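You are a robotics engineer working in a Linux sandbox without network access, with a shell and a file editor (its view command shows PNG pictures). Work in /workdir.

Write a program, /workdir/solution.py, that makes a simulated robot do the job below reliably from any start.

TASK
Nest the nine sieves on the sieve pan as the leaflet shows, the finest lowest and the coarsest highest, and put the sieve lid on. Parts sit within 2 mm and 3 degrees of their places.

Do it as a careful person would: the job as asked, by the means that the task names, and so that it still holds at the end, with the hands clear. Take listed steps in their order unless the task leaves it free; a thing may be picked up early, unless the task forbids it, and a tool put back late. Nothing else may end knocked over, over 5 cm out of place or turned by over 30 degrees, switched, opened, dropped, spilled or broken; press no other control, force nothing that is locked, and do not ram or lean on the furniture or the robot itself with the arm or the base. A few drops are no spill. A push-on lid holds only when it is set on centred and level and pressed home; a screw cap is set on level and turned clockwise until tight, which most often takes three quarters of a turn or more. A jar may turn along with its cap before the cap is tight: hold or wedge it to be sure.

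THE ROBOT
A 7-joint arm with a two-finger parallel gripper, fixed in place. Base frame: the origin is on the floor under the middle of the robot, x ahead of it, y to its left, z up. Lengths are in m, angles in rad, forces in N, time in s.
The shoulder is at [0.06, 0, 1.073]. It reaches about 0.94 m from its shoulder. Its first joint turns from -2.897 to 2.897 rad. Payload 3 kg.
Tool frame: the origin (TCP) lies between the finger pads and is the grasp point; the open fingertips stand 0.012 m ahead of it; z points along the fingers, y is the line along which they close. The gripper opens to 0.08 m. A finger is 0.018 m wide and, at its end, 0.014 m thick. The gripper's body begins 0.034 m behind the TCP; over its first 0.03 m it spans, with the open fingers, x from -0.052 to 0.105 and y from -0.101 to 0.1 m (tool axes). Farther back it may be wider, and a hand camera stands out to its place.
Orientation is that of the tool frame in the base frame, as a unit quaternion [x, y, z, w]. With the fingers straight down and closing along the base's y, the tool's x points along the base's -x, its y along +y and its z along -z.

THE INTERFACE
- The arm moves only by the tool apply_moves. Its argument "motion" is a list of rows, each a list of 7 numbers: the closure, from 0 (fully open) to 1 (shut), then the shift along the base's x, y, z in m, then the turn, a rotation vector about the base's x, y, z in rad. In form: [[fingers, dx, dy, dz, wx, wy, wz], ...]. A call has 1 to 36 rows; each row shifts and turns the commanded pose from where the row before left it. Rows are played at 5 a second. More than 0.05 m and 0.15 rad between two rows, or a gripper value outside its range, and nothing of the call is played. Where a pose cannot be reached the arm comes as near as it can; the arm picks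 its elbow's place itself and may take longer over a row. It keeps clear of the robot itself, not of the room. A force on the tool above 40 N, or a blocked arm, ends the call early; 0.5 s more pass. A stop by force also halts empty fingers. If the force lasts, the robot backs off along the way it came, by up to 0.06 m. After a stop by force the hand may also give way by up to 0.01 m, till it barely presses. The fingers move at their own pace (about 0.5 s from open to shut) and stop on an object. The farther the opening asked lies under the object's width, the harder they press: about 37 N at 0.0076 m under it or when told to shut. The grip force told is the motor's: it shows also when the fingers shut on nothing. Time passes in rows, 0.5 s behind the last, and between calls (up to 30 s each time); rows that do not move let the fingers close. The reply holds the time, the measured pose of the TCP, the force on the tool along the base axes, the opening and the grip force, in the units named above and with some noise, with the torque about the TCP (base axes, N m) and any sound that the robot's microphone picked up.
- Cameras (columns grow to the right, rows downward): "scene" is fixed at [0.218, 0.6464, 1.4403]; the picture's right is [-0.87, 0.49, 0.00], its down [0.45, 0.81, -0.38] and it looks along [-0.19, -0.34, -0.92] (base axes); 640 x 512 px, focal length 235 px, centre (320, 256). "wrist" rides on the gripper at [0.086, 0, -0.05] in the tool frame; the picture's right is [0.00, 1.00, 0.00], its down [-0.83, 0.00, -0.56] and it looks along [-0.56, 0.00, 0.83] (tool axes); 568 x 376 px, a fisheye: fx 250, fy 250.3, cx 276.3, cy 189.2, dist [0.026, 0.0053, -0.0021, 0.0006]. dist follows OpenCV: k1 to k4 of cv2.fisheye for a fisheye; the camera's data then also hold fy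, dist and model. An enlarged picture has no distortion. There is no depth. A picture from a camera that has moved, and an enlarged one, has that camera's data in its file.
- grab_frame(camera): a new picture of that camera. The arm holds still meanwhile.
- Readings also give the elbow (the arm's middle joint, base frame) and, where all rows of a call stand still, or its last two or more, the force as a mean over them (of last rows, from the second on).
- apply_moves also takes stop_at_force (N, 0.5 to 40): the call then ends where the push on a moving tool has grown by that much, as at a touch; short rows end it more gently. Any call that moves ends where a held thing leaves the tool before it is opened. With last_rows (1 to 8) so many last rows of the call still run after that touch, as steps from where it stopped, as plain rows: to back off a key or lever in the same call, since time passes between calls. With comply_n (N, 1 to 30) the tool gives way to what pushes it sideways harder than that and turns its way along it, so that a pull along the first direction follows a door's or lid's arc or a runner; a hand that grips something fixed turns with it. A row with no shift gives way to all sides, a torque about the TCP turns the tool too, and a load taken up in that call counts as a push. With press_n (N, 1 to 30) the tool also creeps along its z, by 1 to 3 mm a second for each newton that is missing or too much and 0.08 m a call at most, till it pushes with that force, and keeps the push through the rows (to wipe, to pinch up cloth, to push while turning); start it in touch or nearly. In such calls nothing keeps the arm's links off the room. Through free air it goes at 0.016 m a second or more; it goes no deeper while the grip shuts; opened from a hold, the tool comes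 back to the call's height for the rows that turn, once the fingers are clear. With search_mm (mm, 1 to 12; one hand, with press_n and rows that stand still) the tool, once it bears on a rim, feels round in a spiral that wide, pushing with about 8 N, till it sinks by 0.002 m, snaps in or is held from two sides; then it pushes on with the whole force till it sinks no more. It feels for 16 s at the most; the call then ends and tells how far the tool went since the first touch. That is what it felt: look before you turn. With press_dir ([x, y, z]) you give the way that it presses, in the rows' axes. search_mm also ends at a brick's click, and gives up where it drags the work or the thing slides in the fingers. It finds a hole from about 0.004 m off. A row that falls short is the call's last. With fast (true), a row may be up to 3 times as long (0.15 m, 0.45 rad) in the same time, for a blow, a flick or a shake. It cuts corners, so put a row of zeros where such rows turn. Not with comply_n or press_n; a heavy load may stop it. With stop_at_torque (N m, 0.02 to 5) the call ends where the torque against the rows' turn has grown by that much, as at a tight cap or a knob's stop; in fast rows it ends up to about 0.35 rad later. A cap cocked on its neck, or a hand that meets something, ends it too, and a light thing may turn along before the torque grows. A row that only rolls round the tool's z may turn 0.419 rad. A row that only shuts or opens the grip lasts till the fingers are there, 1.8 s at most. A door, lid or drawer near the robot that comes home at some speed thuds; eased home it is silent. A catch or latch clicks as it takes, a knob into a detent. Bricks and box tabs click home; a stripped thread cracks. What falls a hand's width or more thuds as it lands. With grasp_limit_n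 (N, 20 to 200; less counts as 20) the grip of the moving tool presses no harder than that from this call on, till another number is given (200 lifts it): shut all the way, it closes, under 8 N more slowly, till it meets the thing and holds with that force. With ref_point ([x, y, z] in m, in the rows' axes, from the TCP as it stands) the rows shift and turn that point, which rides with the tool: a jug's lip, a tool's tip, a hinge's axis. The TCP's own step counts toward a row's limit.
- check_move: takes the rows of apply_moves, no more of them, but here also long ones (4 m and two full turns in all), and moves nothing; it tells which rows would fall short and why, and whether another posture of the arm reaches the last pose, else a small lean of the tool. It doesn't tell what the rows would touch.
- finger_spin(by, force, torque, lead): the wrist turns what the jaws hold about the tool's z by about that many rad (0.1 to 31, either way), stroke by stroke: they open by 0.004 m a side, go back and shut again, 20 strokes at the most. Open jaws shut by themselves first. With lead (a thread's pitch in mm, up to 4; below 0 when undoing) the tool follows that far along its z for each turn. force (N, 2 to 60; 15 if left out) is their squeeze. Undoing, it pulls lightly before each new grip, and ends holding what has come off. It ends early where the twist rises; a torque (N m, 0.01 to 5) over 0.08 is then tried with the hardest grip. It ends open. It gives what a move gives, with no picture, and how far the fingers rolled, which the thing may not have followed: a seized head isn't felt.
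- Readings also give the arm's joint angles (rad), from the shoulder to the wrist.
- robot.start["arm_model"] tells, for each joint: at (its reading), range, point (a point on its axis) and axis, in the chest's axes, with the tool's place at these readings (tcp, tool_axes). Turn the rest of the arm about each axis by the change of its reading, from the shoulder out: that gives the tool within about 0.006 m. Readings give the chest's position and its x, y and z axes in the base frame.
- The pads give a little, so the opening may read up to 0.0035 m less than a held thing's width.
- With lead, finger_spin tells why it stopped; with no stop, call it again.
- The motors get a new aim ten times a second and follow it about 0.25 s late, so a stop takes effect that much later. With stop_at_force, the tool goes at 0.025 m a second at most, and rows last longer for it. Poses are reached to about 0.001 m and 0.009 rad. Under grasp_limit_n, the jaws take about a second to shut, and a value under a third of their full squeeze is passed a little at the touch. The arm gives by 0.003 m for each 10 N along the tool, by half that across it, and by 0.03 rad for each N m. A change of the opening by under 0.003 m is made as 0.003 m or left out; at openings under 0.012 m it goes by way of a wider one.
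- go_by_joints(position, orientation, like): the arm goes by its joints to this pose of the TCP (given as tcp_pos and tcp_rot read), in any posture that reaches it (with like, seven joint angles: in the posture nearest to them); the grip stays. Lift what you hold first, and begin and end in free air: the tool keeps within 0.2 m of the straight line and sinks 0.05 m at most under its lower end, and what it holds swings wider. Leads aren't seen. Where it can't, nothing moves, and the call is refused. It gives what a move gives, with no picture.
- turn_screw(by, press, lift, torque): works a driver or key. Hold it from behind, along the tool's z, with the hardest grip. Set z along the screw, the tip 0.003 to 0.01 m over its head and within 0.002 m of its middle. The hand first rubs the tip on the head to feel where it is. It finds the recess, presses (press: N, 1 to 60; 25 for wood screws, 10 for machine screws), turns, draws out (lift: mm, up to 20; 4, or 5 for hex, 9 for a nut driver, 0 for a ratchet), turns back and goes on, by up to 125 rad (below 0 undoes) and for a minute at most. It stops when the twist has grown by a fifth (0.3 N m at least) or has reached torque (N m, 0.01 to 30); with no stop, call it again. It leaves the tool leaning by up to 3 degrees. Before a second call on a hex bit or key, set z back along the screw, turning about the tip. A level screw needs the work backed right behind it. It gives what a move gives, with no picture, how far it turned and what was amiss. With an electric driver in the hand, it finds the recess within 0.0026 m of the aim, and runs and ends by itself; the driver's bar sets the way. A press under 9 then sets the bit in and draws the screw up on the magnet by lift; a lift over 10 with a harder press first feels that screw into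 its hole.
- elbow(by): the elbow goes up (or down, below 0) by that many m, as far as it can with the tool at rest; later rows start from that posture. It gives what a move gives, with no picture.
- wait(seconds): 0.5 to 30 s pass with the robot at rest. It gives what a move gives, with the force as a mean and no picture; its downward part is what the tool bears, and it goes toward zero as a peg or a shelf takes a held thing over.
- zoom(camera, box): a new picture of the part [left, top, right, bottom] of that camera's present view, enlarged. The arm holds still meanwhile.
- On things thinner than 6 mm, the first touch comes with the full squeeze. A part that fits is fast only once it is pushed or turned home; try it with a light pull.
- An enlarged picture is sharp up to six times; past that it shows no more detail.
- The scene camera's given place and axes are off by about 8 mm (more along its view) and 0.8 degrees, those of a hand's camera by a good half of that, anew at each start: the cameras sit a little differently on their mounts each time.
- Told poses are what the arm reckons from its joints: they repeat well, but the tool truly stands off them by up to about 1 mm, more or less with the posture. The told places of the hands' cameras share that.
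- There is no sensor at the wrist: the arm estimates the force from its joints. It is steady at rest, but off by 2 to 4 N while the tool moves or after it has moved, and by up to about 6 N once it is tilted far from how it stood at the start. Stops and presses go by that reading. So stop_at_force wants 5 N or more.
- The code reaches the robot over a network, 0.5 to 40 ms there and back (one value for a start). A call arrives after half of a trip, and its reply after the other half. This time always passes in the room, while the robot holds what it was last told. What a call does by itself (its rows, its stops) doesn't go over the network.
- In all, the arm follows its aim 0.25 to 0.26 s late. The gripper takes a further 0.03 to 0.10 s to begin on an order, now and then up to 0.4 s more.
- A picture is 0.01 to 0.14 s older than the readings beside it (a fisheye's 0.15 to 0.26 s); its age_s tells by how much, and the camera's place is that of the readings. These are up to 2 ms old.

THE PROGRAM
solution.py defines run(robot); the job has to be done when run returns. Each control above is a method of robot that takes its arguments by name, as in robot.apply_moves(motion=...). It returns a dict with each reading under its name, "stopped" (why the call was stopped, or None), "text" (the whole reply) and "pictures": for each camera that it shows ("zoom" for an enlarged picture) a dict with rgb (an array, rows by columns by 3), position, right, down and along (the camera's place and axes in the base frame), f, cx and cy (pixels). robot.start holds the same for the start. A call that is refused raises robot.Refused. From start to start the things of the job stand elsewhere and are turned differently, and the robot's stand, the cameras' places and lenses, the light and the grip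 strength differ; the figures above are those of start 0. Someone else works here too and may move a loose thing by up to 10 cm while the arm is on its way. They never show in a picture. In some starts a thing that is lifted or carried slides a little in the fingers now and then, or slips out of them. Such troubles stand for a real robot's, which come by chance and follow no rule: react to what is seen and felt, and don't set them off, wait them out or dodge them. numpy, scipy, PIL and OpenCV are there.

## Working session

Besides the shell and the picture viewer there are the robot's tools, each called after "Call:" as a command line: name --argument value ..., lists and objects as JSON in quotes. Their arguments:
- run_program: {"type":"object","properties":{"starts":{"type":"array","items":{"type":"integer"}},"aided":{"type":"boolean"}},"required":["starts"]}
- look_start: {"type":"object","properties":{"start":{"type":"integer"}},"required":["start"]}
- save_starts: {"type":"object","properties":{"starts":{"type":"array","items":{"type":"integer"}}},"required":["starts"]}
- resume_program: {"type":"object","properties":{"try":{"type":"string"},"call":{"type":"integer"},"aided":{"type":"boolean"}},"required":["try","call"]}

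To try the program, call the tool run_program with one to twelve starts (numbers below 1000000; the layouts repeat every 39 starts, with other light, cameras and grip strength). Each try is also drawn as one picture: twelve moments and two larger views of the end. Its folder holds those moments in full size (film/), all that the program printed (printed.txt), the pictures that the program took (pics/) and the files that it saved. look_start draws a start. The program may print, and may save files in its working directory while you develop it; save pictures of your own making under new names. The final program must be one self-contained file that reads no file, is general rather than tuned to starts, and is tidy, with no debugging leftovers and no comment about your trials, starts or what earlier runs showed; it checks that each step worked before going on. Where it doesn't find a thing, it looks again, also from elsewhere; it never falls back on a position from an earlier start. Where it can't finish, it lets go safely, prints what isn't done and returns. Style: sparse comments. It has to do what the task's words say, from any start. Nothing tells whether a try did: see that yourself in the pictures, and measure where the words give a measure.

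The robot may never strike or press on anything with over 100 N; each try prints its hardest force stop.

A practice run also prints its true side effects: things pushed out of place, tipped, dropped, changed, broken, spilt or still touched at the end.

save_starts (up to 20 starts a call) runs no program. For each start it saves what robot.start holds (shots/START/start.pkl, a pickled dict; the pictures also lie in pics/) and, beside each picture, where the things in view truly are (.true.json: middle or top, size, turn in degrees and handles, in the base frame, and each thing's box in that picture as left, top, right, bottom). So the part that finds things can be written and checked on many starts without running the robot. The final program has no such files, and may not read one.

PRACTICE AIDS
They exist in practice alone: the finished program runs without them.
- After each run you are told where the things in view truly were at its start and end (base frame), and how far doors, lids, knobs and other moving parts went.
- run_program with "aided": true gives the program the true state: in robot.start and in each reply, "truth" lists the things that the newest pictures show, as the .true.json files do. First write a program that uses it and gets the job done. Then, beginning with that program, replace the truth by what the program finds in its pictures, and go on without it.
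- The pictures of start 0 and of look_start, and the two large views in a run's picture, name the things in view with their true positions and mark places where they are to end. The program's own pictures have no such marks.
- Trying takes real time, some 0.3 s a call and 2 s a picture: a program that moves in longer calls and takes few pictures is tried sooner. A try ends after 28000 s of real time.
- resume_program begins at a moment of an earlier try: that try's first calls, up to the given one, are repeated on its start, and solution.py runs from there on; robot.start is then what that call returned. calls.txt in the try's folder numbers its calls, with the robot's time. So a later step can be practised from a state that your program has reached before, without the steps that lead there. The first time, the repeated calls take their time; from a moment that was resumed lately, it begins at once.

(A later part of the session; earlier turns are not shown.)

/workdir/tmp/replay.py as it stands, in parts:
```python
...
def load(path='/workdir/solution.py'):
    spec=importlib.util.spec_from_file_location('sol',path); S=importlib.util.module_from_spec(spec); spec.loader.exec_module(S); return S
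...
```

```bash
cd /workdir && cp -r src src_v2 && cat tmp/sum.sh tmp/drift.py tmp/replay.py tmp/show.py tmp/data.py exp.sh tmp/e1.py tmp/calls.py; tail -30 runs/019_start9/log.txt
```

```text
#!/bin/bash
for d in /workdir/runs/$1*; do echo "== $(basename $d) $(head -c 80 $d/printed.txt | tr '\n' ' ')"; grep -E "^(calibrated|TROUBLE|VERDICT)|  shift" $d/log.txt | cut -c1-250; done
import glob,re,sys,numpy as np
np.set_printoptions(precision=2,suppress=True,linewidth=170)
T=[];O=[]
for pat in sys.argv[1:]:
  for f in sorted(glob.glob(f'/workdir/runs/{pat}*/log.txt')):
    s=open(f).read(); v=re.search(r'VERDICT xy (\[\[.*?\]\])',s); o=re.search(r'OWN xy (\[\[.*?\]\])',s)
    if v and o: T.append(eval(v[1])); O.append(eval(o[1]))
T=np.array(T,float);O=np.array(O); print(len(T))
print('true rms/axis',np.sqrt(np.maximum((T**2).mean((0,2))-1/6,0)))
print('own  rms/axis',np.sqrt((O**2).mean((0,2))))
print('diff rms/axis',np.sqrt(np.maximum(((T-O)**2).mean((0,2))-1/6,0)))
D=T-O; D=D-D[:,:3].mean(1,keepdims=True); print('diff vs lower three',np.sqrt(np.maximum((D**2).mean((0,2))-1/12,0)), 'mean',D.mean(0)[-1])
import sys, os, importlib.util, numpy as np, cv2
sys.path.insert(0,'/workdir/tmp')
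def load(path='/workdir/solution.py'):
    spec=importlib.util.spec_from_file_location('sol',path); S=importlib.util.module_from_spec(spec); spec.loader.exec_module(S); return S
def replay(S, run, upto=None, quiet=True):
    os.makedirs('/tmp/rp',exist_ok=True); os.chdir('/tmp/rp'); S._log=open('/tmp/rp/log.txt','w')
    past=S._load_calls(run)
    rec=S.Recorder(None, past[:None if upto is None else upto+1], record=False)
    S.dev_wrap(rec)
    job=S.Job(rec)
    try: job.do()
    except S.EndOfReplay as e: print('replay ended:',e)
    except S.Trouble as e: print('trouble',e)
    os.chdir('/workdir')
    return job,past
def overlay(S, view, parts, scale=1.0):
    im=np.clip(view.rgb,0,255).astype(np.uint8)
    im=cv2.resize(im,None,fx=scale,fy=scale,interpolation=cv2.INTER_CUBIC)
    for part,covers in parts:
        o=S.Outline(view,part,covers)
        if not len(o.rows): continue
        o.find_edges(0.8e-3); e=o.errors(part.top,part.lean)
        px=view.project(o.model(part.top,part.lean)[0])
        for p,ee,w in zip(px,e,o.weights):
            cv2.circle(im,tuple(np.round(((p+.5)*scale-.5)*8).astype(int)),12,(0,255,0) if abs(ee)<2.5 and w>0 else (255,0,0),-1,cv2.LINE_AA,3)
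    return im
def save(name, ims, cols=2):
    h=max(i.shape[0] for i in ims); w=max(i.shape[1] for i in ims)
    rows=-(-len(ims)//cols); out=np.zeros((rows*h,cols*w,3),np.uint8)
    for k,i in enumerate(ims): out[k//cols*h:k//cols*h+i.shape[0],k%cols*w:k%cols*w+i.shape[1]]=i
    cv2.imwrite('/workdir/tmp/'+name,out[...,::-1])
from replay import *
S=load()
past=S._load_calls(sys.argv[1])
ims=[]
for n in map(int,sys.argv[2:]):
    p=list(S._decoded(past[n][2])['pictures'].values())[0]
    im=p['rgb'].copy(); s=520/max(im.shape[:2]); im=cv2.resize(im,None,fx=s,fy=s,interpolation=cv2.INTER_AREA)
    cv2.putText(im,str(n),(5,20),0,.7,(255,255,0),2); ims.append(im)
save('a.png',ims,3)
from replay import *
import re, copy, glob, pickle
from scipy.optimize import least_squares
S=load(); MM=S.MM
def shots(run):
    """All pictures of a run as dicts with a View, using the logged mount."""
    past=S._load_calls(run)
    m=re.findall(r'calibrated.*mount \[(.*)\]',open(f'/workdir/runs/{run}/log.txt').read())
    mount=np.array(m[0].split(),float)*MM if m else np.zeros(6)
    class R: start=S._decoded(past[0][2])
    arm=S.Arm(R); cam=S.Camera(arm); cam.mount=mount
    truth={}; out=[]
    for n,(name,kw,r) in enumerate(past):
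        if 'tcp_pos' in r: arm.reading=r
        truth.update({t['name']:t for t in r.get('truth') or []})
        if n and name in('zoom','grab_frame') and 'pictures' in r:
            def make(r=r,pos=arm.position,axes=arm.axes,w=arm.reading['gripper_width']):
                v=S.View(list(S._decoded(r)['pictures'].values())[0],mount)
                v.told_place=pos+v.told_axes@cam.turn.T@cam.offset; v.covers=S.hand_covers(pos,axes,w); return v
            p=list(r['pictures'].values())[0]
            out.append(dict(run=run,n=n,kind=name,view=make,pos=arm.position,axes=arm.axes,width=arm.reading['gripper_width'],truth=dict(truth),place=np.array(p['position']),along=np.array(p['along'])))
    return out
def aimed(g,name,dist=0.25,off=0.04):
    t=g['truth'].get(name)
    if not t or g['kind']!='zoom': return False
    d=np.array(t['centre'])-g['place']
    return np.linalg.norm(d)<dist and np.linalg.norm(np.cross(d,g['along']))<off
def V(d):
    w=d['view']; v=S.View(w['pic'],w['mount']); v.told_place=w['place']; v.covers=w['covers']; return v
#!/bin/bash
cd /workdir; cat src/p1_vision.py src/p1b_sight.py src/p2_arm.py src/p3_room.py src/p4_job.py src/dev_rec.py src/dev_exp_base.py $1 > solution.py; python -m py_compile solution.py


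def run(robot):
    job = dev_job(robot, "018_start7")
    arm = job.arm
    g = job.room.loose["green"]
    for yaw, back in ((np.radians(10), 0.03), (np.radians(50), 0.03)):
        job.go(g.top - back * heading(yaw) + 0.05 * UP, tool_axes(yaw))
        job.picture(g.hull(6 * MM))
    axes = tool_axes(np.radians(50))
    job.go(g.top + 0.04 * UP, axes)
    arm.set_fingers(0.0)
    arm.glide(g.top + 0.02 * UP, axes)
    print(arm.glide(g.top - 0.005 * UP, axes, 1 * MM, stop_at_force=6))
    arm.settle()
    print(arm.position * 1000)
    job.picture(g.hull(6 * MM))
    arm.glide(g.top + 0.05 * UP, axes)
import pickle, cv2, numpy as np
def load_calls(run):
    out=[]
    with open(f'/workdir/runs/{run}/calls.pkl','rb') as f:
        while True:
            try: out.append(pickle.load(f))
            except EOFError: break
    return out
def pic(r):
    for k,p in r['pictures'].items():
        if k!='scene': return {**p,'rgb':cv2.imdecode(p['rgb'],1)}
if __name__=='__main__':
    import sys
    c=load_calls(sys.argv[1]); a,b=int(sys.argv[2]),int(sys.argv[3])
    np.set_printoptions(precision=4,suppress=True,linewidth=200)
    for i in range(a,min(b+1,len(c))):
        n,kw,r=c[i]
        k={x:(y if x!='motion' else (len(y),np.round(np.array(y[0])*[1,1e3,1e3,1e3,1,1,1],2).tolist())) for x,y in kw.items() if x not in('like','orientation','position')}
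        if 'refused' in r: print(i,n,k,r); continue
        if n in('zoom','grab_frame'): print(i,n); continue
        print(i,n,k,'t',r['time_s'],r['tcp_pos'],'F',r['contact_force'],'T',r['torque'],'w',r['gripper_width'],r['gripper_force'],r['stopped'] or '')
        if len(sys.argv)>4: print('   ',r['text'])
  grip 0.0031 32.1 miss [ 0.1  -0.43  0.75]
  held sup 0.87 in tool [ -0.87 -39.01  -6.16] lean [ 0.05 -0.54] label change 1.4 q 0.56 | true 788-823 tilt 1 err [-0.4 -0.9] lab -0.5
  held sup 0.88 in tool [ -0.84 -38.94  -6.17] lean [ 0.03 -0.66] label change 0.0 q 0.56 | true 1006-1039 tilt 0 err [ 0.3 -0.9] lab -0.1
  stack sup 1.00 [ 0.12  0.06 -0.05] | true 945-978 tilt 0 err [-0.6 -0.6]
  miss [  0.09   0.33 -34.95] lean [0.1  0.09] spin -0.0
  held sup 0.87 in tool [ -0.79 -38.96  -6.13] lean [ 0.02 -0.67] label change -0.0 q 0.56 | true 982-1015 tilt 0 err [ 0.1 -1.2] lab -0.1
  stack sup 1.00 [ 0.03 -0.   -0.08] | true 945-978 tilt 0 err [-0.6 -0.6]
  miss [  0.3   -0.37 -11.19] lean [0.08 0.1 ] spin -0.0
  lowered [0.25 0.34 0.46] True [-0.3, -1.1, 1.1] [0.15, 0.01, -0.01]
  stack sup 1.00 [-0.18  0.05  0.2 ] | true 945-978 tilt 0 err [-0.8 -0.6]
  INSPECT sup 0.96 offset [ 0.35  0.33 -0.32] drift [0.31 0.28] lean [-0.05  0.17] turn 0.0 q 0.39 | true 971-1004 tilt 0 err [-0.5 -0.3] lab -0.1
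STEP lid t 636.2 call 541
  plan lid options 31 gap 25 90.0 1.0
  measure lid sup 0.97 moved [ 0.77 -0.18  0.2 ] lean [0.05 0.28] label False | true 740-769 tilt 0 err [-0.5 -0.6]
  grip 0.0207 31.1 miss [0.52 0.09 0.1 ]
  held sup 0.81 in tool [ 0.22  0.1  16.98] lean [ 0.02 -0.01] label change False | true 789-819 tilt 0 err [-0.5 -1. ]
  held sup 0.84 in tool [ 0.13  0.14 17.08] lean [ 0.14 -0.18] label change False | true 1032-1061 tilt 0 err [-0.8 -1.2]
  stack sup 0.96 [-0.12 -0.16 -0.04] | true 971-1004 tilt 0 err [-0.6 -0.4]
  miss [ -0.12  -0.52 -34.85] lean [0.03 0.22] spin 0.0
  held sup 0.85 in tool [ 0.19  0.11 17.06] lean [ 0.04 -0.08] label change False | true 1008-1037 tilt 0 err [-0.1 -0.6]
  stack sup 0.90 [0.06 0.08 0.29] | true 971-1004 tilt 0 err [-0.5 -0.3]
  miss [  0.29  -0.   -10.69] lean [-0.01  0.09] spin 0.0
  lowered [ 0.12  0.16 -0.51] False [-2.0, -2.5, 3.4] [0.15, 0.04, 0.09]
  stack sup 0.96 [-0.11 -0.49  0.48] | true 971-1004 tilt 0 err [-0.6 -0.8]
  INSPECT sup 0.99 offset [-0.22 -0.08 -0.94] drift [0.08 0.19] lean [-0.1  -0.07] turn 0.0 q 0.00 | true 997-1026 tilt 0 err [ 0.2 -0.9]
  pressed [ 0.84 -0.18 -1.29] False [-4.6, -0.9, 19.2]
  stack sup 0.91 [ 0.09  0.23 -0.09] | true 971-1004 tilt 0 err [-0.5 -0.6]
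  INSPECT sup 0.99 offset [-0.24 -0.24 -0.8 ] drift [0.06 0.03] lean [-0.03 -0.02] turn 0.0 q 0.00 | true 997-1026 tilt 0 err [ 0.2 -0.9]
VERDICT xy [[-1, 0], [0, 0], [0, 0], [0, 0], [-1, 0], [-1, -1], [-1, -1], [-1, -1], [-1, -1], [-2, -1]] dz [0, 0, 0, 0, 0, 0, 0, 0, 0, 0] tilt [0, 0, 0, 0, 0, 0, 0, 0, 0, 0, 0] yaw [1, 1, 1, 1, 1, 1, 1, 1, 1]
OWN xy [[-0.1, 0.0], [0.2, 0.2], [0.8, 0.1], [0.5, -0.1], [0.3, 0.2], [0.2, 0.1], [0.2, 0.0], [-0.0, -0.0], [0.3, 0.3], [0.1, 0.0]]
```

```bash
cd /workdir && cat > tmp/moves.py <<'E'
import sys, pickle, glob, numpy as np
for f in sorted(glob.glob('runs/01[89]_*/calls.pkl')):
    last={}
    with open(f,'rb') as h:
        i=0
        while True:
            try: n,kw,r=pickle.load(h)
            except Exception: break
            for t in r.get('truth') or []:
                if 'foot_top_z' not in t: continue
                p=last.get(t['name'])
                if p and abs(p['foot_top_z'][0]-t['foot_top_z'][0])<0.002 and np.hypot(*np.subtract(p['centre'][:2],t['centre'][:2]))>0.012 and r['gripper_width']>0.03:
                    print(f[5:-10],i,r['time_s'],t['name'],p['centre'],t['centre'],p.get('yaw'),t.get('yaw'))
                last[t['name']]=t
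            i+=1
E
python tmp/moves.py
```

```text
Traceback (most recent call last):
  File "/workdir/tmp/moves.py", line 12, in <module>
    if p and abs(p['foot_top_z'][0]-t['foot_top_z'][0])<0.002 and np.hypot(*np.subtract(p['centre'][:2],t['centre'][:2]))>0.012 and r['gripper_width']>0.03:
                                                                                                                                    ~^^^^^^^^^^^^^^^^^
KeyError: 'gripper_width'
```

```bash
cd /workdir && sed -i "s/r\['gripper_width'\]>0.03/r.get('gripper_width',1)>0.03/; s/r\['time_s'\]/r.get('time_s')/" tmp/moves.py && python tmp/moves.py; grep -h "TROUBLE" runs/01[89]*/log.txt
```

```text
018_start0 128 None yellow plug [0.823, -0.053, 0.747] [0.853, -0.024, 0.747] 46.0 -140.0
018_start0 128 None yellow plug [0.853, -0.024, 0.747] [0.823, -0.053, 0.747] -140.0 46.0
018_start0 134 130.2 yellow plug [0.823, -0.053, 0.747] [0.853, -0.024, 0.747] 46.0 -140.0
018_start0 134 130.2 yellow plug [0.853, -0.024, 0.747] [0.823, -0.053, 0.747] -140.0 46.0
018_start0 135 131.2 yellow plug [0.823, -0.053, 0.747] [0.853, -0.024, 0.747] 46.0 -140.0
018_start0 135 131.2 yellow plug [0.853, -0.024, 0.747] [0.823, -0.053, 0.747] -140.0 46.0
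018_start0 136 None yellow plug [0.823, -0.053, 0.747] [0.853, -0.024, 0.747] 46.0 -140.0
018_start0 136 None yellow plug [0.853, -0.024, 0.747] [0.823, -0.053, 0.747] -140.0 46.0
018_start0 137 133.4 yellow plug [0.823, -0.053, 0.747] [0.853, -0.024, 0.747] 46.0 -140.0
018_start0 137 133.4 yellow plug [0.853, -0.024, 0.747] [0.823, -0.053, 0.747] -140.0 46.0
018_start0 185 198.3 yellow plug [0.823, -0.053, 0.747] [0.853, -0.024, 0.747] 46.0 -140.0
018_start0 185 198.3 yellow plug [0.853, -0.024, 0.747] [0.823, -0.053, 0.747] -140.0 46.0
018_start0 186 199.3 yellow plug [0.823, -0.053, 0.747] [0.853, -0.024, 0.747] 46.0 -140.0
018_start0 186 199.3 yellow plug [0.853, -0.024, 0.747] [0.823, -0.053, 0.747] -140.0 46.0
018_start0 187 None yellow plug [0.823, -0.053, 0.747] [0.853, -0.024, 0.747] 46.0 -140.0
018_start0 187 None yellow plug [0.853, -0.024, 0.747] [0.823, -0.053, 0.747] -140.0 46.0
018_start0 191 None yellow plug [0.823, -0.053, 0.747] [0.853, -0.024, 0.747] 46.0 -140.0
018_start0 191 None yellow plug [0.853, -0.024, 0.747] [0.823, -0.053, 0.747] -140.0 46.0
018_start0 196 None yellow plug [0.823, -0.053, 0.747] [0.853, -0.024, 0.747] 46.0 -140.0
018_start0 196 None yellow plug [0.853, -0.024, 0.747] [0.823, -0.053, 0.747] -140.0 46.0
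018_start0 545 560.8 yellow plug [0.853, -0.024, 0.747] [0.823, -0.053, 0.747] -140.0 46.0
018_start0 545 560.8 blue plug [0.792, -0.084, 0.747] [0.763, -0.114, 0.747] -136.0 46.0
018_start0 546 562.7 blue plug [0.763, -0.114, 0.747] [0.792, -0.084, 0.747] 46.0 -136.0
018_start0 546 562.7 blue plug [0.792, -0.084, 0.747] [0.763, -0.114, 0.747] -136.0 46.0
018_start0 547 563.7 blue plug [0.763, -0.114, 0.747] [0.792, -0.084, 0.747] 46.0 -136.0
018_start0 547 563.7 blue plug [0.792, -0.084, 0.747] [0.763, -0.114, 0.747] -136.0 46.0
018_start0 548 None blue plug [0.763, -0.114, 0.747] [0.792, -0.084, 0.747] 46.0 -136.0
018_start0 548 None blue plug [0.792, -0.084, 0.747] [0.763, -0.114, 0.747] -136.0 46.0
018_start0 549 565.1 blue plug [0.763, -0.114, 0.747] [0.792, -0.084, 0.747] 46.0 -136.0
018_start0 549 565.1 blue plug [0.792, -0.084, 0.747] [0.763, -0.114, 0.747] -136.0 46.0
018_start0 550 567.6 blue plug [0.763, -0.114, 0.747] [0.792, -0.084, 0.747] 46.0 -136.0
018_start0 550 567.6 blue plug [0.792, -0.084, 0.747] [0.763, -0.114, 0.747] -136.0 46.0
018_start0 551 568.6 blue plug [0.763, -0.114, 0.747] [0.792, -0.084, 0.747] 46.0 -136.0
018_start0 551 568.6 blue plug [0.792, -0.084, 0.747] [0.763, -0.114, 0.747] -136.0 46.0
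018_start0 552 None blue plug [0.763, -0.114, 0.747] [0.792, -0.084, 0.747] 46.0 -136.0
018_start0 552 None blue plug [0.792, -0.084, 0.747] [0.763, -0.114, 0.747] -136.0 46.0
018_start0 557 None blue plug [0.763, -0.114, 0.747] [0.792, -0.084, 0.747] 46.0 -136.0
018_start0 557 None blue plug [0.792, -0.084, 0.747] [0.763, -0.114, 0.747] -136.0 46.0
018_start1 89 70.2 red sieve [0.417, 0.261, 0.756] [0.4, 0.319, 0.756] 149.0 150.0
018_start1 125 115.5 yellow plug [0.959, -0.13, 0.747] [0.929, -0.16, 0.747] -140.0 46.0
018_start1 126 116.5 yellow plug [0.929, -0.16, 0.747] [0.959, -0.13, 0.747] 46.0 -140.0
018_start1 126 116.5 yellow plug [0.959, -0.13, 0.747] [0.929, -0.16, 0.747] -140.0 46.0
018_start1 127 None yellow plug [0.929, -0.16, 0.747] [0.959, -0.13, 0.747] 46.0 -140.0
018_start1 127 None yellow plug [0.959, -0.13, 0.747] [0.929, -0.16, 0.747] -140.0 46.0
018_start1 131 None yellow plug [0.929, -0.16, 0.747] [0.959, -0.13, 0.747] 46.0 -140.0
018_start1 131 None yellow plug [0.959, -0.13, 0.747] [0.929, -0.16, 0.747] -140.0 46.0
018_start1 136 None yellow plug [0.929, -0.16, 0.747] [0.959, -0.13, 0.747] 46.0 -140.0
018_start1 136 None yellow plug [0.959, -0.13, 0.747] [0.929, -0.16, 0.747] -140.0 46.0
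018_start1 562 523.0 blue plug [0.898, -0.19, 0.747] [0.869, -0.22, 0.747] -136.0 46.0
018_start1 563 524.0 blue plug [0.869, -0.22, 0.747] [0.898, -0.19, 0.747] 46.0 -136.0
018_start1 563 524.0 blue plug [0.898, -0.19, 0.747] [0.869, -0.22, 0.747] -136.0 46.0
018_start1 564 525.0 blue plug [0.869, -0.22, 0.747] [0.898, -0.19, 0.747] 46.0 -136.0
018_start1 564 525.0 blue plug [0.898, -0.19, 0.747] [0.869, -0.22, 0.747] -136.0 46.0
018_start1 565 None blue plug [0.869, -0.22, 0.747] [0.898, -0.19, 0.747] 46.0 -136.0
018_start1 565 None blue plug [0.898, -0.19, 0.747] [0.869, -0.22, 0.747] -136.0 46.0
018_start1 566 526.3 blue plug [0.869, -0.22, 0.747] [0.898, -0.19, 0.747] 46.0 -136.0
018_start1 566 526.3 blue plug [0.898, -0.19, 0.747] [0.869, -0.22, 0.747] -136.0 46.0
018_start1 567 528.8 blue plug [0.869, -0.22, 0.747] [0.898, -0.19, 0.747] 46.0 -136.0
018_start1 567 528.8 blue plug [0.898, -0.19, 0.747] [0.869, -0.22, 0.747] -136.0 46.0
018_start1 568 529.8 blue plug [0.869, -0.22, 0.747] [0.898, -0.19, 0.747] 46.0 -136.0
018_start1 568 529.8 blue plug [0.898, -0.19, 0.747] [0.869, -0.22, 0.747] -136.0 46.0
018_start1 569 None blue plug [0.869, -0.22, 0.747] [0.898, -0.19, 0.747] 46.0 -136.0
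018_start1 569 None blue plug [0.898, -0.19, 0.747] [0.869, -0.22, 0.747] -136.0 46.0
018_start1 574 None blue plug [0.869, -0.22, 0.747] [0.898, -0.19, 0.747] 46.0 -136.0
018_start1 574 None blue plug [0.898, -0.19, 0.747] [0.869, -0.22, 0.747] -136.0 46.0
018_start2 125 None yellow plug [0.717, -0.018, 0.747] [0.746, 0.011, 0.747] 46.0 -140.0
018_start2 125 None yellow plug [0.746, 0.011, 0.747] [0.717, -0.018, 0.747] -140.0 46.0
018_start2 131 124.6 yellow plug [0.717, -0.018, 0.747] [0.746, 0.011, 0.747] 46.0 -140.0
018_start2 131 124.6 yellow plug [0.746, 0.011, 0.747] [0.717, -0.018, 0.747] -140.0 46.0
018_start2 132 125.6 yellow plug [0.717, -0.018, 0.747] [0.746, 0.011, 0.747] 46.0 -140.0
018_start2 132 125.6 yellow plug [0.746, 0.011, 0.747] [0.717, -0.018, 0.747] -140.0 46.0
018_start2 133 None yellow plug [0.717, -0.018, 0.747] [0.746, 0.011, 0.747] 46.0 -140.0
018_start2 133 None yellow plug [0.746, 0.011, 0.747] [0.717, -0.018, 0.747] -140.0 46.0
018_start2 134 127.0 yellow plug [0.717, -0.018, 0.747] [0.746, 0.011, 0.747] 46.0 -140.0
018_start2 134 127.0 yellow plug [0.746, 0.011, 0.747] [0.717, -0.018, 0.747] -140.0 46.0
018_start2 135 128.1 yellow plug [0.717, -0.018, 0.747] [0.746, 0.011, 0.747] 46.0 -140.0
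018_start2 135 128.1 yellow plug [0.746, 0.011, 0.747] [0.717, -0.018, 0.747] -140.0 46.0
018_start2 136 None yellow plug [0.717, -0.018, 0.747] [0.746, 0.011, 0.747] 46.0 -140.0
018_start2 136 None yellow plug [0.746, 0.011, 0.747] [0.717, -0.018, 0.747] -140.0 46.0
018_start2 137 130.2 yellow plug [0.717, -0.018, 0.747] [0.746, 0.011, 0.747] 46.0 -140.0
018_start2 137 130.2 yellow plug [0.746, 0.011, 0.747] [0.717, -0.018, 0.747] -140.0 46.0
018_start2 138 131.3 yellow plug [0.717, -0.018, 0.747] [0.746, 0.011, 0.747] 46.0 -140.0
018_start2 138 131.3 yellow plug [0.746, 0.011, 0.747] [0.717, -0.018, 0.747] -140.0 46.0
018_start2 139 None yellow plug [0.717, -0.018, 0.747] [0.746, 0.011, 0.747] 46.0 -140.0
018_start2 139 None yellow plug [0.746, 0.011, 0.747] [0.717, -0.018, 0.747] -140.0 46.0
018_start2 143 None yellow plug [0.717, -0.018, 0.747] [0.746, 0.011, 0.747] 46.0 -140.0
018_start2 143 None yellow plug [0.746, 0.011, 0.747] [0.717, -0.018, 0.747] -140.0 46.0
018_start2 148 None yellow plug [0.717, -0.018, 0.747] [0.746, 0.011, 0.747] 46.0 -140.0
018_start2 148 None yellow plug [0.746, 0.011, 0.747] [0.717, -0.018, 0.747] -140.0 46.0
018_start2 229 231.9 blue sieve [0.171, 0.744, 0.756] [0.216, 0.762, 0.756] 130.0 130.0
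018_start2 230 232.9 blue sieve [0.216, 0.762, 0.756] [0.26, 0.779, 0.756] 130.0 131.0
018_start2 498 494.0 yellow plug [0.717, -0.018, 0.747] [0.746, 0.011, 0.747] 46.0 -140.0
018_start2 499 495.0 yellow plug [0.746, 0.011, 0.747] [0.717, -0.018, 0.747] -140.0 46.0
018_start2 499 495.0 yellow plug [0.717, -0.018, 0.747] [0.746, 0.011, 0.747] 46.0 -140.0
018_start2 500 496.1 yellow plug [0.746, 0.011, 0.747] [0.717, -0.018, 0.747] -140.0 46.0
018_start2 500 496.1 yellow plug [0.717, -0.018, 0.747] [0.746, 0.011, 0.747] 46.0 -140.0
018_start2 501 None yellow plug [0.746, 0.011, 0.747] [0.717, -0.018, 0.747] -140.0 46.0
018_start2 501 None yellow plug [0.717, -0.018, 0.747] [0.746, 0.011, 0.747] 46.0 -140.0
018_start2 502 496.9 yellow plug [0.746, 0.011, 0.747] [0.717, -0.018, 0.747] -140.0 46.0
018_start2 502 496.9 yellow plug [0.717, -0.018, 0.747] [0.746, 0.011, 0.747] 46.0 -140.0
018_start2 503 499.4 yellow plug [0.746, 0.011, 0.747] [0.717, -0.018, 0.747] -140.0 46.0
018_start2 503 499.4 yellow plug [0.717, -0.018, 0.747] [0.746, 0.011, 0.747] 46.0 -140.0
018_start2 504 500.4 yellow plug [0.746, 0.011, 0.747] [0.717, -0.018, 0.747] -140.0 46.0
018_start2 504 500.4 yellow plug [0.717, -0.018, 0.747] [0.746, 0.011, 0.747] 46.0 -140.0
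018_start2 505 None yellow plug [0.746, 0.011, 0.747] [0.717, -0.018, 0.747] -140.0 46.0
018_start2 505 None yellow plug [0.717, -0.018, 0.747] [0.746, 0.011, 0.747] 46.0 -140.0
018_start2 510 None yellow plug [0.746, 0.011, 0.747] [0.717, -0.018, 0.747] -140.0 46.0
018_start2 510 None yellow plug [0.717, -0.018, 0.747] [0.746, 0.011, 0.747] 46.0 -140.0
018_start2 535 None yellow plug [0.746, 0.011, 0.747] [0.717, -0.018, 0.747] -140.0 46.0
018_start2 535 None yellow plug [0.717, -0.018, 0.747] [0.746, 0.011, 0.747] 46.0 -140.0
018_start2 539 541.1 yellow plug [0.746, 0.011, 0.747] [0.717, -0.018, 0.747] -140.0 46.0
018_start2 539 541.1 yellow plug [0.717, -0.018, 0.747] [0.746, 0.011, 0.747] 46.0 -140.0
018_start2 540 542.2 yellow plug [0.746, 0.011, 0.747] [0.717, -0.018, 0.747] -140.0 46.0
018_start2 540 542.2 yellow plug [0.717, -0.018, 0.747] [0.746, 0.011, 0.747] 46.0 -140.0
018_start2 541 543.4 yellow plug [0.746, 0.011, 0.747] [0.717, -0.018, 0.747] -140.0 46.0
018_start2 541 543.4 yellow plug [0.717, -0.018, 0.747] [0.746, 0.011, 0.747] 46.0 -140.0
018_start2 542 544.4 yellow plug [0.746, 0.011, 0.747] [0.717, -0.018, 0.747] -140.0 46.0
018_start2 542 544.4 yellow plug [0.717, -0.018, 0.747] [0.746, 0.011, 0.747] 46.0 -140.0
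018_start2 543 None yellow plug [0.746, 0.011, 0.747] [0.717, -0.018, 0.747] -140.0 46.0
018_start2 543 None yellow plug [0.717, -0.018, 0.747] [0.746, 0.011, 0.747] 46.0 -140.0
018_start2 609 588.2 yellow plug [0.746, 0.011, 0.747] [0.717, -0.018, 0.747] -140.0 46.0
018_start2 609 588.2 yellow plug [0.717, -0.018, 0.747] [0.746, 0.011, 0.747] 46.0 -140.0
018_start2 610 589.2 yellow plug [0.746, 0.011, 0.747] [0.717, -0.018, 0.747] -140.0 46.0
018_start2 610 589.2 yellow plug [0.717, -0.018, 0.747] [0.746, 0.011, 0.747] 46.0 -140.0
018_start2 611 None yellow plug [0.746, 0.011, 0.747] [0.717, -0.018, 0.747] -140.0 46.0
018_start2 611 None yellow plug [0.717, -0.018, 0.747] [0.746, 0.011, 0.747] 46.0 -140.0
018_start2 612 590.5 yellow plug [0.746, 0.011, 0.747] [0.717, -0.018, 0.747] -140.0 46.0
018_start2 612 590.5 yellow plug [0.717, -0.018, 0.747] [0.746, 0.011, 0.747] 46.0 -140.0
018_start2 613 593.1 yellow plug [0.746, 0.011, 0.747] [0.717, -0.018, 0.747] -140.0 46.0
018_start2 613 593.1 yellow plug [0.717, -0.018, 0.747] [0.746, 0.011, 0.747] 46.0 -140.0
018_start2 614 594.1 yellow plug [0.746, 0.011, 0.747] [0.717, -0.018, 0.747] -140.0 46.0
018_start2 614 594.1 yellow plug [0.717, -0.018, 0.747] [0.746, 0.011, 0.747] 46.0 -140.0
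018_start2 615 None yellow plug [0.746, 0.011, 0.747] [0.717, -0.018, 0.747] -140.0 46.0
018_start2 615 None yellow plug [0.717, -0.018, 0.747] [0.746, 0.011, 0.747] 46.0 -140.0
018_start2 620 None yellow plug [0.746, 0.011, 0.747] [0.717, -0.018, 0.747] -140.0 46.0
018_start2 620 None yellow plug [0.717, -0.018, 0.747] [0.746, 0.011, 0.747] 46.0 -140.0
018_start4 232 242.2 yellow plug [0.853, 0.047, 0.747] [0.823, 0.017, 0.747] -140.0 46.0
018_start4 233 243.0 yellow plug [0.823, 0.017, 0.747] [0.853, 0.047, 0.747] 46.0 -140.0
018_start4 233 243.0 yellow plug [0.853, 0.047, 0.747] [0.823, 0.017, 0.747] -140.0 46.0
018_start4 234 244.0 yellow plug [0.823, 0.017, 0.747] [0.853, 0.047, 0.747] 46.0 -140.0
018_start4 234 244.0 yellow plug [0.853, 0.047, 0.747] [0.823, 0.017, 0.747] -140.0 46.0
018_start4 235 None yellow plug [0.823, 0.017, 0.747] [0.853, 0.047, 0.747] 46.0 -140.0
018_start4 235 None yellow plug [0.853, 0.047, 0.747] [0.823, 0.017, 0.747] -140.0 46.0
018_start4 239 None yellow plug [0.823, 0.017, 0.747] [0.853, 0.047, 0.747] 46.0 -140.0
018_start4 239 None yellow plug [0.853, 0.047, 0.747] [0.823, 0.017, 0.747] -140.0 46.0
018_start4 244 None yellow plug [0.823, 0.017, 0.747] [0.853, 0.047, 0.747] 46.0 -140.0
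018_start4 244 None yellow plug [0.853, 0.047, 0.747] [0.823, 0.017, 0.747] -140.0 46.0
018_start4 414 439.8 blue plug [0.792, -0.013, 0.747] [0.763, -0.043, 0.747] -136.0 46.0
018_start4 415 440.8 blue plug [0.763, -0.043, 0.747] [0.792, -0.013, 0.747] 46.0 -136.0
018_start4 415 440.8 blue plug [0.792, -0.013, 0.747] [0.763, -0.043, 0.747] -136.0 46.0
018_start4 416 None blue plug [0.763, -0.043, 0.747] [0.792, -0.013, 0.747] 46.0 -136.0
018_start4 416 None blue plug [0.792, -0.013, 0.747] [0.763, -0.043, 0.747] -136.0 46.0
018_start4 417 442.9 blue plug [0.763, -0.043, 0.747] [0.792, -0.013, 0.747] 46.0 -136.0
018_start4 417 442.9 blue plug [0.792, -0.013, 0.747] [0.763, -0.043, 0.747] -136.0 46.0
018_start4 418 445.4 blue plug [0.763, -0.043, 0.747] [0.792, -0.013, 0.747] 46.0 -136.0
018_start4 418 445.4 blue plug [0.792, -0.013, 0.747] [0.763, -0.043, 0.747] -136.0 46.0
018_start4 419 446.4 blue plug [0.763, -0.043, 0.747] [0.792, -0.013, 0.747] 46.0 -136.0
018_start4 419 446.4 blue plug [0.792, -0.013, 0.747] [0.763, -0.043, 0.747] -136.0 46.0
018_start4 420 None blue plug [0.763, -0.043, 0.747] [0.792, -0.013, 0.747] 46.0 -136.0
018_start4 420 None blue plug [0.792, -0.013, 0.747] [0.763, -0.043, 0.747] -136.0 46.0
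018_start4 425 None blue plug [0.763, -0.043, 0.747] [0.792, -0.013, 0.747] 46.0 -136.0
018_start4 425 None blue plug [0.792, -0.013, 0.747] [0.763, -0.043, 0.747] -136.0 46.0
018_start6 177 173.2 yellow plug [0.782, -0.024, 0.747] [0.752, -0.053, 0.747] -140.0 46.0
018_start6 178 174.2 yellow plug [0.752, -0.053, 0.747] [0.782, -0.024, 0.747] 46.0 -140.0
018_start6 178 174.2 yellow plug [0.782, -0.024, 0.747] [0.752, -0.053, 0.747] -140.0 46.0
018_start6 179 None yellow plug [0.752, -0.053, 0.747] [0.782, -0.024, 0.747] 46.0 -140.0
018_start6 179 None yellow plug [0.782, -0.024, 0.747] [0.752, -0.053, 0.747] -140.0 46.0
018_start6 180 176.4 yellow plug [0.752, -0.053, 0.747] [0.782, -0.024, 0.747] 46.0 -140.0
018_start6 180 176.4 yellow plug [0.782, -0.024, 0.747] [0.752, -0.053, 0.747] -140.0 46.0
< truncated lines 170-308 >
....024, 0.747] 46.0 -140.0
019_start23 115 None yellow plug [0.711, -0.024, 0.747] [0.682, -0.053, 0.747] -140.0 46.0
019_start23 121 106.6 yellow plug [0.682, -0.053, 0.747] [0.711, -0.024, 0.747] 46.0 -140.0
019_start23 121 106.6 yellow plug [0.711, -0.024, 0.747] [0.682, -0.053, 0.747] -140.0 46.0
019_start23 122 107.8 yellow plug [0.682, -0.053, 0.747] [0.711, -0.024, 0.747] 46.0 -140.0
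019_start23 122 107.8 yellow plug [0.711, -0.024, 0.747] [0.682, -0.053, 0.747] -140.0 46.0
019_start23 123 None yellow plug [0.682, -0.053, 0.747] [0.711, -0.024, 0.747] 46.0 -140.0
019_start23 123 None yellow plug [0.711, -0.024, 0.747] [0.682, -0.053, 0.747] -140.0 46.0
019_start23 124 110.4 yellow plug [0.682, -0.053, 0.747] [0.711, -0.024, 0.747] 46.0 -140.0
019_start23 124 110.4 yellow plug [0.711, -0.024, 0.747] [0.682, -0.053, 0.747] -140.0 46.0
019_start23 125 111.7 yellow plug [0.682, -0.053, 0.747] [0.711, -0.024, 0.747] 46.0 -140.0
019_start23 125 111.7 yellow plug [0.711, -0.024, 0.747] [0.682, -0.053, 0.747] -140.0 46.0
019_start23 126 None yellow plug [0.682, -0.053, 0.747] [0.711, -0.024, 0.747] 46.0 -140.0
019_start23 126 None yellow plug [0.711, -0.024, 0.747] [0.682, -0.053, 0.747] -140.0 46.0
019_start23 127 115.2 yellow plug [0.682, -0.053, 0.747] [0.711, -0.024, 0.747] 46.0 -140.0
019_start23 127 115.2 yellow plug [0.711, -0.024, 0.747] [0.682, -0.053, 0.747] -140.0 46.0
019_start23 128 116.5 yellow plug [0.682, -0.053, 0.747] [0.711, -0.024, 0.747] 46.0 -140.0
019_start23 128 116.5 yellow plug [0.711, -0.024, 0.747] [0.682, -0.053, 0.747] -140.0 46.0
019_start23 129 None yellow plug [0.682, -0.053, 0.747] [0.711, -0.024, 0.747] 46.0 -140.0
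019_start23 129 None yellow plug [0.711, -0.024, 0.747] [0.682, -0.053, 0.747] -140.0 46.0
019_start23 133 None yellow plug [0.682, -0.053, 0.747] [0.711, -0.024, 0.747] 46.0 -140.0
019_start23 133 None yellow plug [0.711, -0.024, 0.747] [0.682, -0.053, 0.747] -140.0 46.0
019_start23 138 None yellow plug [0.682, -0.053, 0.747] [0.711, -0.024, 0.747] 46.0 -140.0
019_start23 138 None yellow plug [0.711, -0.024, 0.747] [0.682, -0.053, 0.747] -140.0 46.0
019_start23 430 523.0 blue plug [0.651, -0.084, 0.747] [0.621, -0.113, 0.747] -136.0 46.0
019_start23 430 523.0 blue plug [0.621, -0.113, 0.747] [0.651, -0.084, 0.747] 46.0 -136.0
019_start23 431 524.1 blue plug [0.651, -0.084, 0.747] [0.621, -0.113, 0.747] -136.0 46.0
019_start23 431 524.1 blue plug [0.621, -0.113, 0.747] [0.651, -0.084, 0.747] 46.0 -136.0
019_start23 432 None blue plug [0.651, -0.084, 0.747] [0.621, -0.113, 0.747] -136.0 46.0
019_start23 432 None blue plug [0.621, -0.113, 0.747] [0.651, -0.084, 0.747] 46.0 -136.0
019_start23 433 525.9 blue plug [0.651, -0.084, 0.747] [0.621, -0.113, 0.747] -136.0 46.0
019_start23 434 528.6 blue plug [0.621, -0.113, 0.747] [0.651, -0.084, 0.747] 46.0 -136.0
019_start23 434 528.6 blue plug [0.651, -0.084, 0.747] [0.621, -0.113, 0.747] -136.0 46.0
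019_start23 435 529.8 blue plug [0.621, -0.113, 0.747] [0.651, -0.084, 0.747] 46.0 -136.0
019_start23 435 529.8 blue plug [0.651, -0.084, 0.747] [0.621, -0.113, 0.747] -136.0 46.0
019_start23 436 None blue plug [0.621, -0.113, 0.747] [0.651, -0.084, 0.747] 46.0 -136.0
019_start23 436 None blue plug [0.651, -0.084, 0.747] [0.621, -0.113, 0.747] -136.0 46.0
019_start23 441 None blue plug [0.621, -0.113, 0.747] [0.651, -0.084, 0.747] 46.0 -136.0
019_start23 441 None blue plug [0.651, -0.084, 0.747] [0.621, -0.113, 0.747] -136.0 46.0
019_start24 110 104.5 yellow plug [0.923, -0.024, 0.747] [0.894, -0.053, 0.747] -140.0 46.0
019_start24 111 105.5 yellow plug [0.894, -0.053, 0.747] [0.923, -0.024, 0.747] 46.0 -140.0
019_start24 111 105.5 yellow plug [0.923, -0.024, 0.747] [0.894, -0.053, 0.747] -140.0 46.0
019_start24 112 None yellow plug [0.894, -0.053, 0.747] [0.923, -0.024, 0.747] 46.0 -140.0
019_start24 112 None yellow plug [0.923, -0.024, 0.747] [0.894, -0.053, 0.747] -140.0 46.0
019_start24 116 None yellow plug [0.894, -0.053, 0.747] [0.923, -0.024, 0.747] 46.0 -140.0
019_start24 116 None yellow plug [0.923, -0.024, 0.747] [0.894, -0.053, 0.747] -140.0 46.0
019_start24 121 None yellow plug [0.894, -0.053, 0.747] [0.923, -0.024, 0.747] 46.0 -140.0
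019_start24 121 None yellow plug [0.923, -0.024, 0.747] [0.894, -0.053, 0.747] -140.0 46.0
019_start24 130 127.2 sieve lid [0.408, 0.363, 0.754] [0.478, 0.405, 0.754] -179.0 -179.0
019_start24 133 131.2 yellow plug [0.894, -0.053, 0.747] [0.923, -0.024, 0.747] 46.0 -140.0
019_start24 133 131.2 yellow plug [0.923, -0.024, 0.747] [0.894, -0.053, 0.747] -140.0 46.0
019_start24 134 132.2 yellow plug [0.894, -0.053, 0.747] [0.923, -0.024, 0.747] 46.0 -140.0
019_start24 134 132.2 yellow plug [0.923, -0.024, 0.747] [0.894, -0.053, 0.747] -140.0 46.0
019_start24 135 None yellow plug [0.894, -0.053, 0.747] [0.923, -0.024, 0.747] 46.0 -140.0
019_start24 135 None yellow plug [0.923, -0.024, 0.747] [0.894, -0.053, 0.747] -140.0 46.0
019_start24 139 None yellow plug [0.894, -0.053, 0.747] [0.923, -0.024, 0.747] 46.0 -140.0
019_start24 139 None yellow plug [0.923, -0.024, 0.747] [0.894, -0.053, 0.747] -140.0 46.0
019_start24 144 None yellow plug [0.894, -0.053, 0.747] [0.923, -0.024, 0.747] 46.0 -140.0
019_start24 144 None yellow plug [0.923, -0.024, 0.747] [0.894, -0.053, 0.747] -140.0 46.0
019_start25 116 None yellow plug [0.858, -0.089, 0.747] [0.888, -0.059, 0.747] 46.0 -140.0
019_start25 116 None yellow plug [0.888, -0.059, 0.747] [0.858, -0.089, 0.747] -140.0 46.0
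019_start25 122 107.0 yellow plug [0.858, -0.089, 0.747] [0.888, -0.059, 0.747] 46.0 -140.0
019_start25 122 107.0 yellow plug [0.888, -0.059, 0.747] [0.858, -0.089, 0.747] -140.0 46.0
019_start25 123 108.3 yellow plug [0.858, -0.089, 0.747] [0.888, -0.059, 0.747] 46.0 -140.0
019_start25 123 108.3 yellow plug [0.888, -0.059, 0.747] [0.858, -0.089, 0.747] -140.0 46.0
019_start25 124 None yellow plug [0.858, -0.089, 0.747] [0.888, -0.059, 0.747] 46.0 -140.0
019_start25 124 None yellow plug [0.888, -0.059, 0.747] [0.858, -0.089, 0.747] -140.0 46.0
019_start25 125 111.0 yellow plug [0.858, -0.089, 0.747] [0.888, -0.059, 0.747] 46.0 -140.0
019_start25 125 111.0 yellow plug [0.888, -0.059, 0.747] [0.858, -0.089, 0.747] -140.0 46.0
019_start25 126 112.2 yellow plug [0.858, -0.089, 0.747] [0.888, -0.059, 0.747] 46.0 -140.0
019_start25 126 112.2 yellow plug [0.888, -0.059, 0.747] [0.858, -0.089, 0.747] -140.0 46.0
019_start25 127 None yellow plug [0.858, -0.089, 0.747] [0.888, -0.059, 0.747] 46.0 -140.0
019_start25 127 None yellow plug [0.888, -0.059, 0.747] [0.858, -0.089, 0.747] -140.0 46.0
019_start25 131 None yellow plug [0.858, -0.089, 0.747] [0.888, -0.059, 0.747] 46.0 -140.0
019_start25 131 None yellow plug [0.888, -0.059, 0.747] [0.858, -0.089, 0.747] -140.0 46.0
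019_start25 136 None yellow plug [0.858, -0.089, 0.747] [0.888, -0.059, 0.747] 46.0 -140.0
019_start25 136 None yellow plug [0.888, -0.059, 0.747] [0.858, -0.089, 0.747] -140.0 46.0
019_start25 361 418.3 yellow plug [0.858, -0.089, 0.747] [0.888, -0.059, 0.747] 46.0 -140.0
019_start25 361 418.3 yellow plug [0.888, -0.059, 0.747] [0.858, -0.089, 0.747] -140.0 46.0
019_start25 362 419.7 yellow plug [0.858, -0.089, 0.747] [0.888, -0.059, 0.747] 46.0 -140.0
019_start25 362 419.7 yellow plug [0.888, -0.059, 0.747] [0.858, -0.089, 0.747] -140.0 46.0
019_start25 363 420.9 yellow plug [0.858, -0.089, 0.747] [0.888, -0.059, 0.747] 46.0 -140.0
019_start25 363 420.9 yellow plug [0.888, -0.059, 0.747] [0.858, -0.089, 0.747] -140.0 46.0
019_start25 364 None yellow plug [0.858, -0.089, 0.747] [0.888, -0.059, 0.747] 46.0 -140.0
019_start25 364 None yellow plug [0.888, -0.059, 0.747] [0.858, -0.089, 0.747] -140.0 46.0
019_start25 365 422.6 yellow plug [0.858, -0.089, 0.747] [0.888, -0.059, 0.747] 46.0 -140.0
019_start25 365 422.6 yellow plug [0.888, -0.059, 0.747] [0.858, -0.089, 0.747] -140.0 46.0
019_start25 366 425.3 yellow plug [0.858, -0.089, 0.747] [0.888, -0.059, 0.747] 46.0 -140.0
019_start25 366 425.3 yellow plug [0.888, -0.059, 0.747] [0.858, -0.089, 0.747] -140.0 46.0
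019_start25 367 426.5 yellow plug [0.858, -0.089, 0.747] [0.888, -0.059, 0.747] 46.0 -140.0
019_start25 367 426.5 yellow plug [0.888, -0.059, 0.747] [0.858, -0.089, 0.747] -140.0 46.0
019_start25 368 None yellow plug [0.858, -0.089, 0.747] [0.888, -0.059, 0.747] 46.0 -140.0
019_start25 368 None yellow plug [0.888, -0.059, 0.747] [0.858, -0.089, 0.747] -140.0 46.0
019_start25 373 None yellow plug [0.858, -0.089, 0.747] [0.888, -0.059, 0.747] 46.0 -140.0
019_start25 373 None yellow plug [0.888, -0.059, 0.747] [0.858, -0.089, 0.747] -140.0 46.0
019_start9 110 94.3 yellow plug [0.686, -0.62, 0.747] [0.644, -0.62, 0.747] 175.0 1.0
019_start9 111 95.5 yellow plug [0.644, -0.62, 0.747] [0.686, -0.62, 0.747] 1.0 175.0
019_start9 111 95.5 yellow plug [0.686, -0.62, 0.747] [0.644, -0.62, 0.747] 175.0 1.0
019_start9 112 None yellow plug [0.644, -0.62, 0.747] [0.686, -0.62, 0.747] 1.0 175.0
019_start9 112 None yellow plug [0.686, -0.62, 0.747] [0.644, -0.62, 0.747] 175.0 1.0
019_start9 116 None yellow plug [0.644, -0.62, 0.747] [0.686, -0.62, 0.747] 1.0 175.0
019_start9 116 None yellow plug [0.686, -0.62, 0.747] [0.644, -0.62, 0.747] 175.0 1.0
019_start9 121 None yellow plug [0.644, -0.62, 0.747] [0.686, -0.62, 0.747] 1.0 175.0
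019_start9 121 None yellow plug [0.686, -0.62, 0.747] [0.644, -0.62, 0.747] 175.0 1.0
019_start9 124 None yellow plug [0.644, -0.62, 0.747] [0.686, -0.62, 0.747] 1.0 175.0
019_start9 124 None yellow plug [0.686, -0.62, 0.747] [0.644, -0.62, 0.747] 175.0 1.0
019_start9 130 119.5 yellow plug [0.644, -0.62, 0.747] [0.686, -0.62, 0.747] 1.0 175.0
019_start9 130 119.5 yellow plug [0.686, -0.62, 0.747] [0.644, -0.62, 0.747] 175.0 1.0
019_start9 131 120.8 yellow plug [0.644, -0.62, 0.747] [0.686, -0.62, 0.747] 1.0 175.0
019_start9 131 120.8 yellow plug [0.686, -0.62, 0.747] [0.644, -0.62, 0.747] 175.0 1.0
019_start9 132 None yellow plug [0.644, -0.62, 0.747] [0.686, -0.62, 0.747] 1.0 175.0
019_start9 132 None yellow plug [0.686, -0.62, 0.747] [0.644, -0.62, 0.747] 175.0 1.0
019_start9 249 None yellow plug [0.644, -0.62, 0.747] [0.686, -0.62, 0.747] 1.0 175.0
019_start9 249 None yellow plug [0.686, -0.62, 0.747] [0.644, -0.62, 0.747] 175.0 1.0
019_start9 255 262.5 yellow plug [0.644, -0.62, 0.747] [0.686, -0.62, 0.747] 1.0 175.0
019_start9 255 262.5 yellow plug [0.686, -0.62, 0.747] [0.644, -0.62, 0.747] 175.0 1.0
019_start9 256 263.7 yellow plug [0.644, -0.62, 0.747] [0.686, -0.62, 0.747] 1.0 175.0
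019_start9 256 263.7 yellow plug [0.686, -0.62, 0.747] [0.644, -0.62, 0.747] 175.0 1.0
019_start9 257 None yellow plug [0.644, -0.62, 0.747] [0.686, -0.62, 0.747] 1.0 175.0
019_start9 257 None yellow plug [0.686, -0.62, 0.747] [0.644, -0.62, 0.747] 175.0 1.0
019_start9 335 365.9 yellow plug [0.644, -0.62, 0.747] [0.686, -0.62, 0.747] 1.0 175.0
019_start9 335 365.9 yellow plug [0.686, -0.62, 0.747] [0.644, -0.62, 0.747] 175.0 1.0
019_start9 336 367.1 yellow plug [0.644, -0.62, 0.747] [0.686, -0.62, 0.747] 1.0 175.0
019_start9 341 None yellow plug [0.644, -0.62, 0.747] [0.686, -0.62, 0.747] 1.0 175.0
019_start9 341 None yellow plug [0.686, -0.62, 0.747] [0.644, -0.62, 0.747] 175.0 1.0
019_start9 368 411.6 yellow plug [0.686, -0.62, 0.747] [0.644, -0.62, 0.747] 175.0 1.0
019_start9 369 412.8 yellow plug [0.644, -0.62, 0.747] [0.686, -0.62, 0.747] 1.0 175.0
019_start9 369 412.8 yellow plug [0.686, -0.62, 0.747] [0.644, -0.62, 0.747] 175.0 1.0
019_start9 370 None yellow plug [0.644, -0.62, 0.747] [0.686, -0.62, 0.747] 1.0 175.0
019_start9 370 None yellow plug [0.686, -0.62, 0.747] [0.644, -0.62, 0.747] 175.0 1.0
019_start9 374 None yellow plug [0.644, -0.62, 0.747] [0.686, -0.62, 0.747] 1.0 175.0
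019_start9 374 None yellow plug [0.686, -0.62, 0.747] [0.644, -0.62, 0.747] 175.0 1.0
019_start9 379 None yellow plug [0.644, -0.62, 0.747] [0.686, -0.62, 0.747] 1.0 175.0
019_start9 379 None yellow plug [0.686, -0.62, 0.747] [0.644, -0.62, 0.747] 175.0 1.0
019_start9 542 638.5 blue plug [0.601, -0.62, 0.747] [0.559, -0.62, 0.747] 179.0 1.0
019_start9 543 639.8 blue plug [0.559, -0.62, 0.747] [0.601, -0.62, 0.747] 1.0 179.0
019_start9 543 639.8 blue plug [0.601, -0.62, 0.747] [0.559, -0.62, 0.747] 179.0 1.0
019_start9 544 641.0 blue plug [0.559, -0.62, 0.747] [0.601, -0.62, 0.747] 1.0 179.0
019_start9 544 641.0 blue plug [0.601, -0.62, 0.747] [0.559, -0.62, 0.747] 179.0 1.0
019_start9 545 None blue plug [0.559, -0.62, 0.747] [0.601, -0.62, 0.747] 1.0 179.0
019_start9 545 None blue plug [0.601, -0.62, 0.747] [0.559, -0.62, 0.747] 179.0 1.0
019_start9 546 642.6 blue plug [0.559, -0.62, 0.747] [0.601, -0.62, 0.747] 1.0 179.0
019_start9 546 642.6 blue plug [0.601, -0.62, 0.747] [0.559, -0.62, 0.747] 179.0 1.0
019_start9 547 645.3 blue plug [0.559, -0.62, 0.747] [0.601, -0.62, 0.747] 1.0 179.0
019_start9 547 645.3 blue plug [0.601, -0.62, 0.747] [0.559, -0.62, 0.747] 179.0 1.0
019_start9 548 646.5 blue plug [0.559, -0.62, 0.747] [0.601, -0.62, 0.747] 1.0 179.0
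019_start9 548 646.5 blue plug [0.601, -0.62, 0.747] [0.559, -0.62, 0.747] 179.0 1.0
019_start9 549 None blue plug [0.559, -0.62, 0.747] [0.601, -0.62, 0.747] 1.0 179.0
019_start9 549 None blue plug [0.601, -0.62, 0.747] [0.559, -0.62, 0.747] 179.0 1.0
019_start9 554 None blue plug [0.559, -0.62, 0.747] [0.601, -0.62, 0.747] 1.0 179.0
019_start9 554 None blue plug [0.601, -0.62, 0.747] [0.559, -0.62, 0.747] 179.0 1.0
TROUBLE the fingers have lost the part call 444 at [0.46 0.5  0.82]
TROUBLE the red sieve is not where it was call 356 at [0.39 0.24 0.84]
TROUBLE there is no clear way for the arm call 449 at [0.36 0.32 0.82]
TROUBLE the blue sieve is not where it was call 231 at [0.2  0.72 0.82]
TROUBLE the lid cannot be brought over the stack call 530 at [0.35 0.58 1.04]
TROUBLE the fingers have lost the part call 355 at [0.53 0.54 0.95]
TROUBLE the green sieve is not to be seen call 434 at [0.49 0.18 1.2 ]
TROUBLE the green sieve is not to be seen call 511 at [0.55 0.12 1.2 ]
TROUBLE the green sieve is not to be seen call 589 at [0.45 0.21 1.2 ]
TROUBLE the green sieve is not to be seen call 665 at [0.49 0.18 1.2 ]
TROUBLE the green sieve is not to be seen call 741 at [0.55 0.12 1.2 ]
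TROUBLE the pan is not where it was call 82 at [0.35 0.51 0.82]
TROUBLE the red sieve is not where it was call 91 at [0.12 0.59 0.84]
TROUBLE the fingers have lost the part call 210 at [0.85 0.06 0.82]
TROUBLE the blue sieve cannot be reached call 314 at [0.72 0.2  0.89]
TROUBLE the blue sieve cannot be reached call 392 at [ 0.64 -0.04  1.2 ]
TROUBLE the blue sieve cannot be reached call 493 at [0.67 0.36 0.82]
TROUBLE the blue sieve cannot be reached call 570 at [0.63 0.01 1.2 ]
TROUBLE the blue sieve cannot be reached call 645 at [ 0.64 -0.04  1.2 ]
TROUBLE the blue sieve cannot be reached call 722 at [ 0.66 -0.12  1.2 ]
TROUBLE the lid is not where it was call 398 at [0.41 0.36 0.82]
TROUBLE the fingers shut on nothing call 140 at [0.86 0.27 0.76]
```

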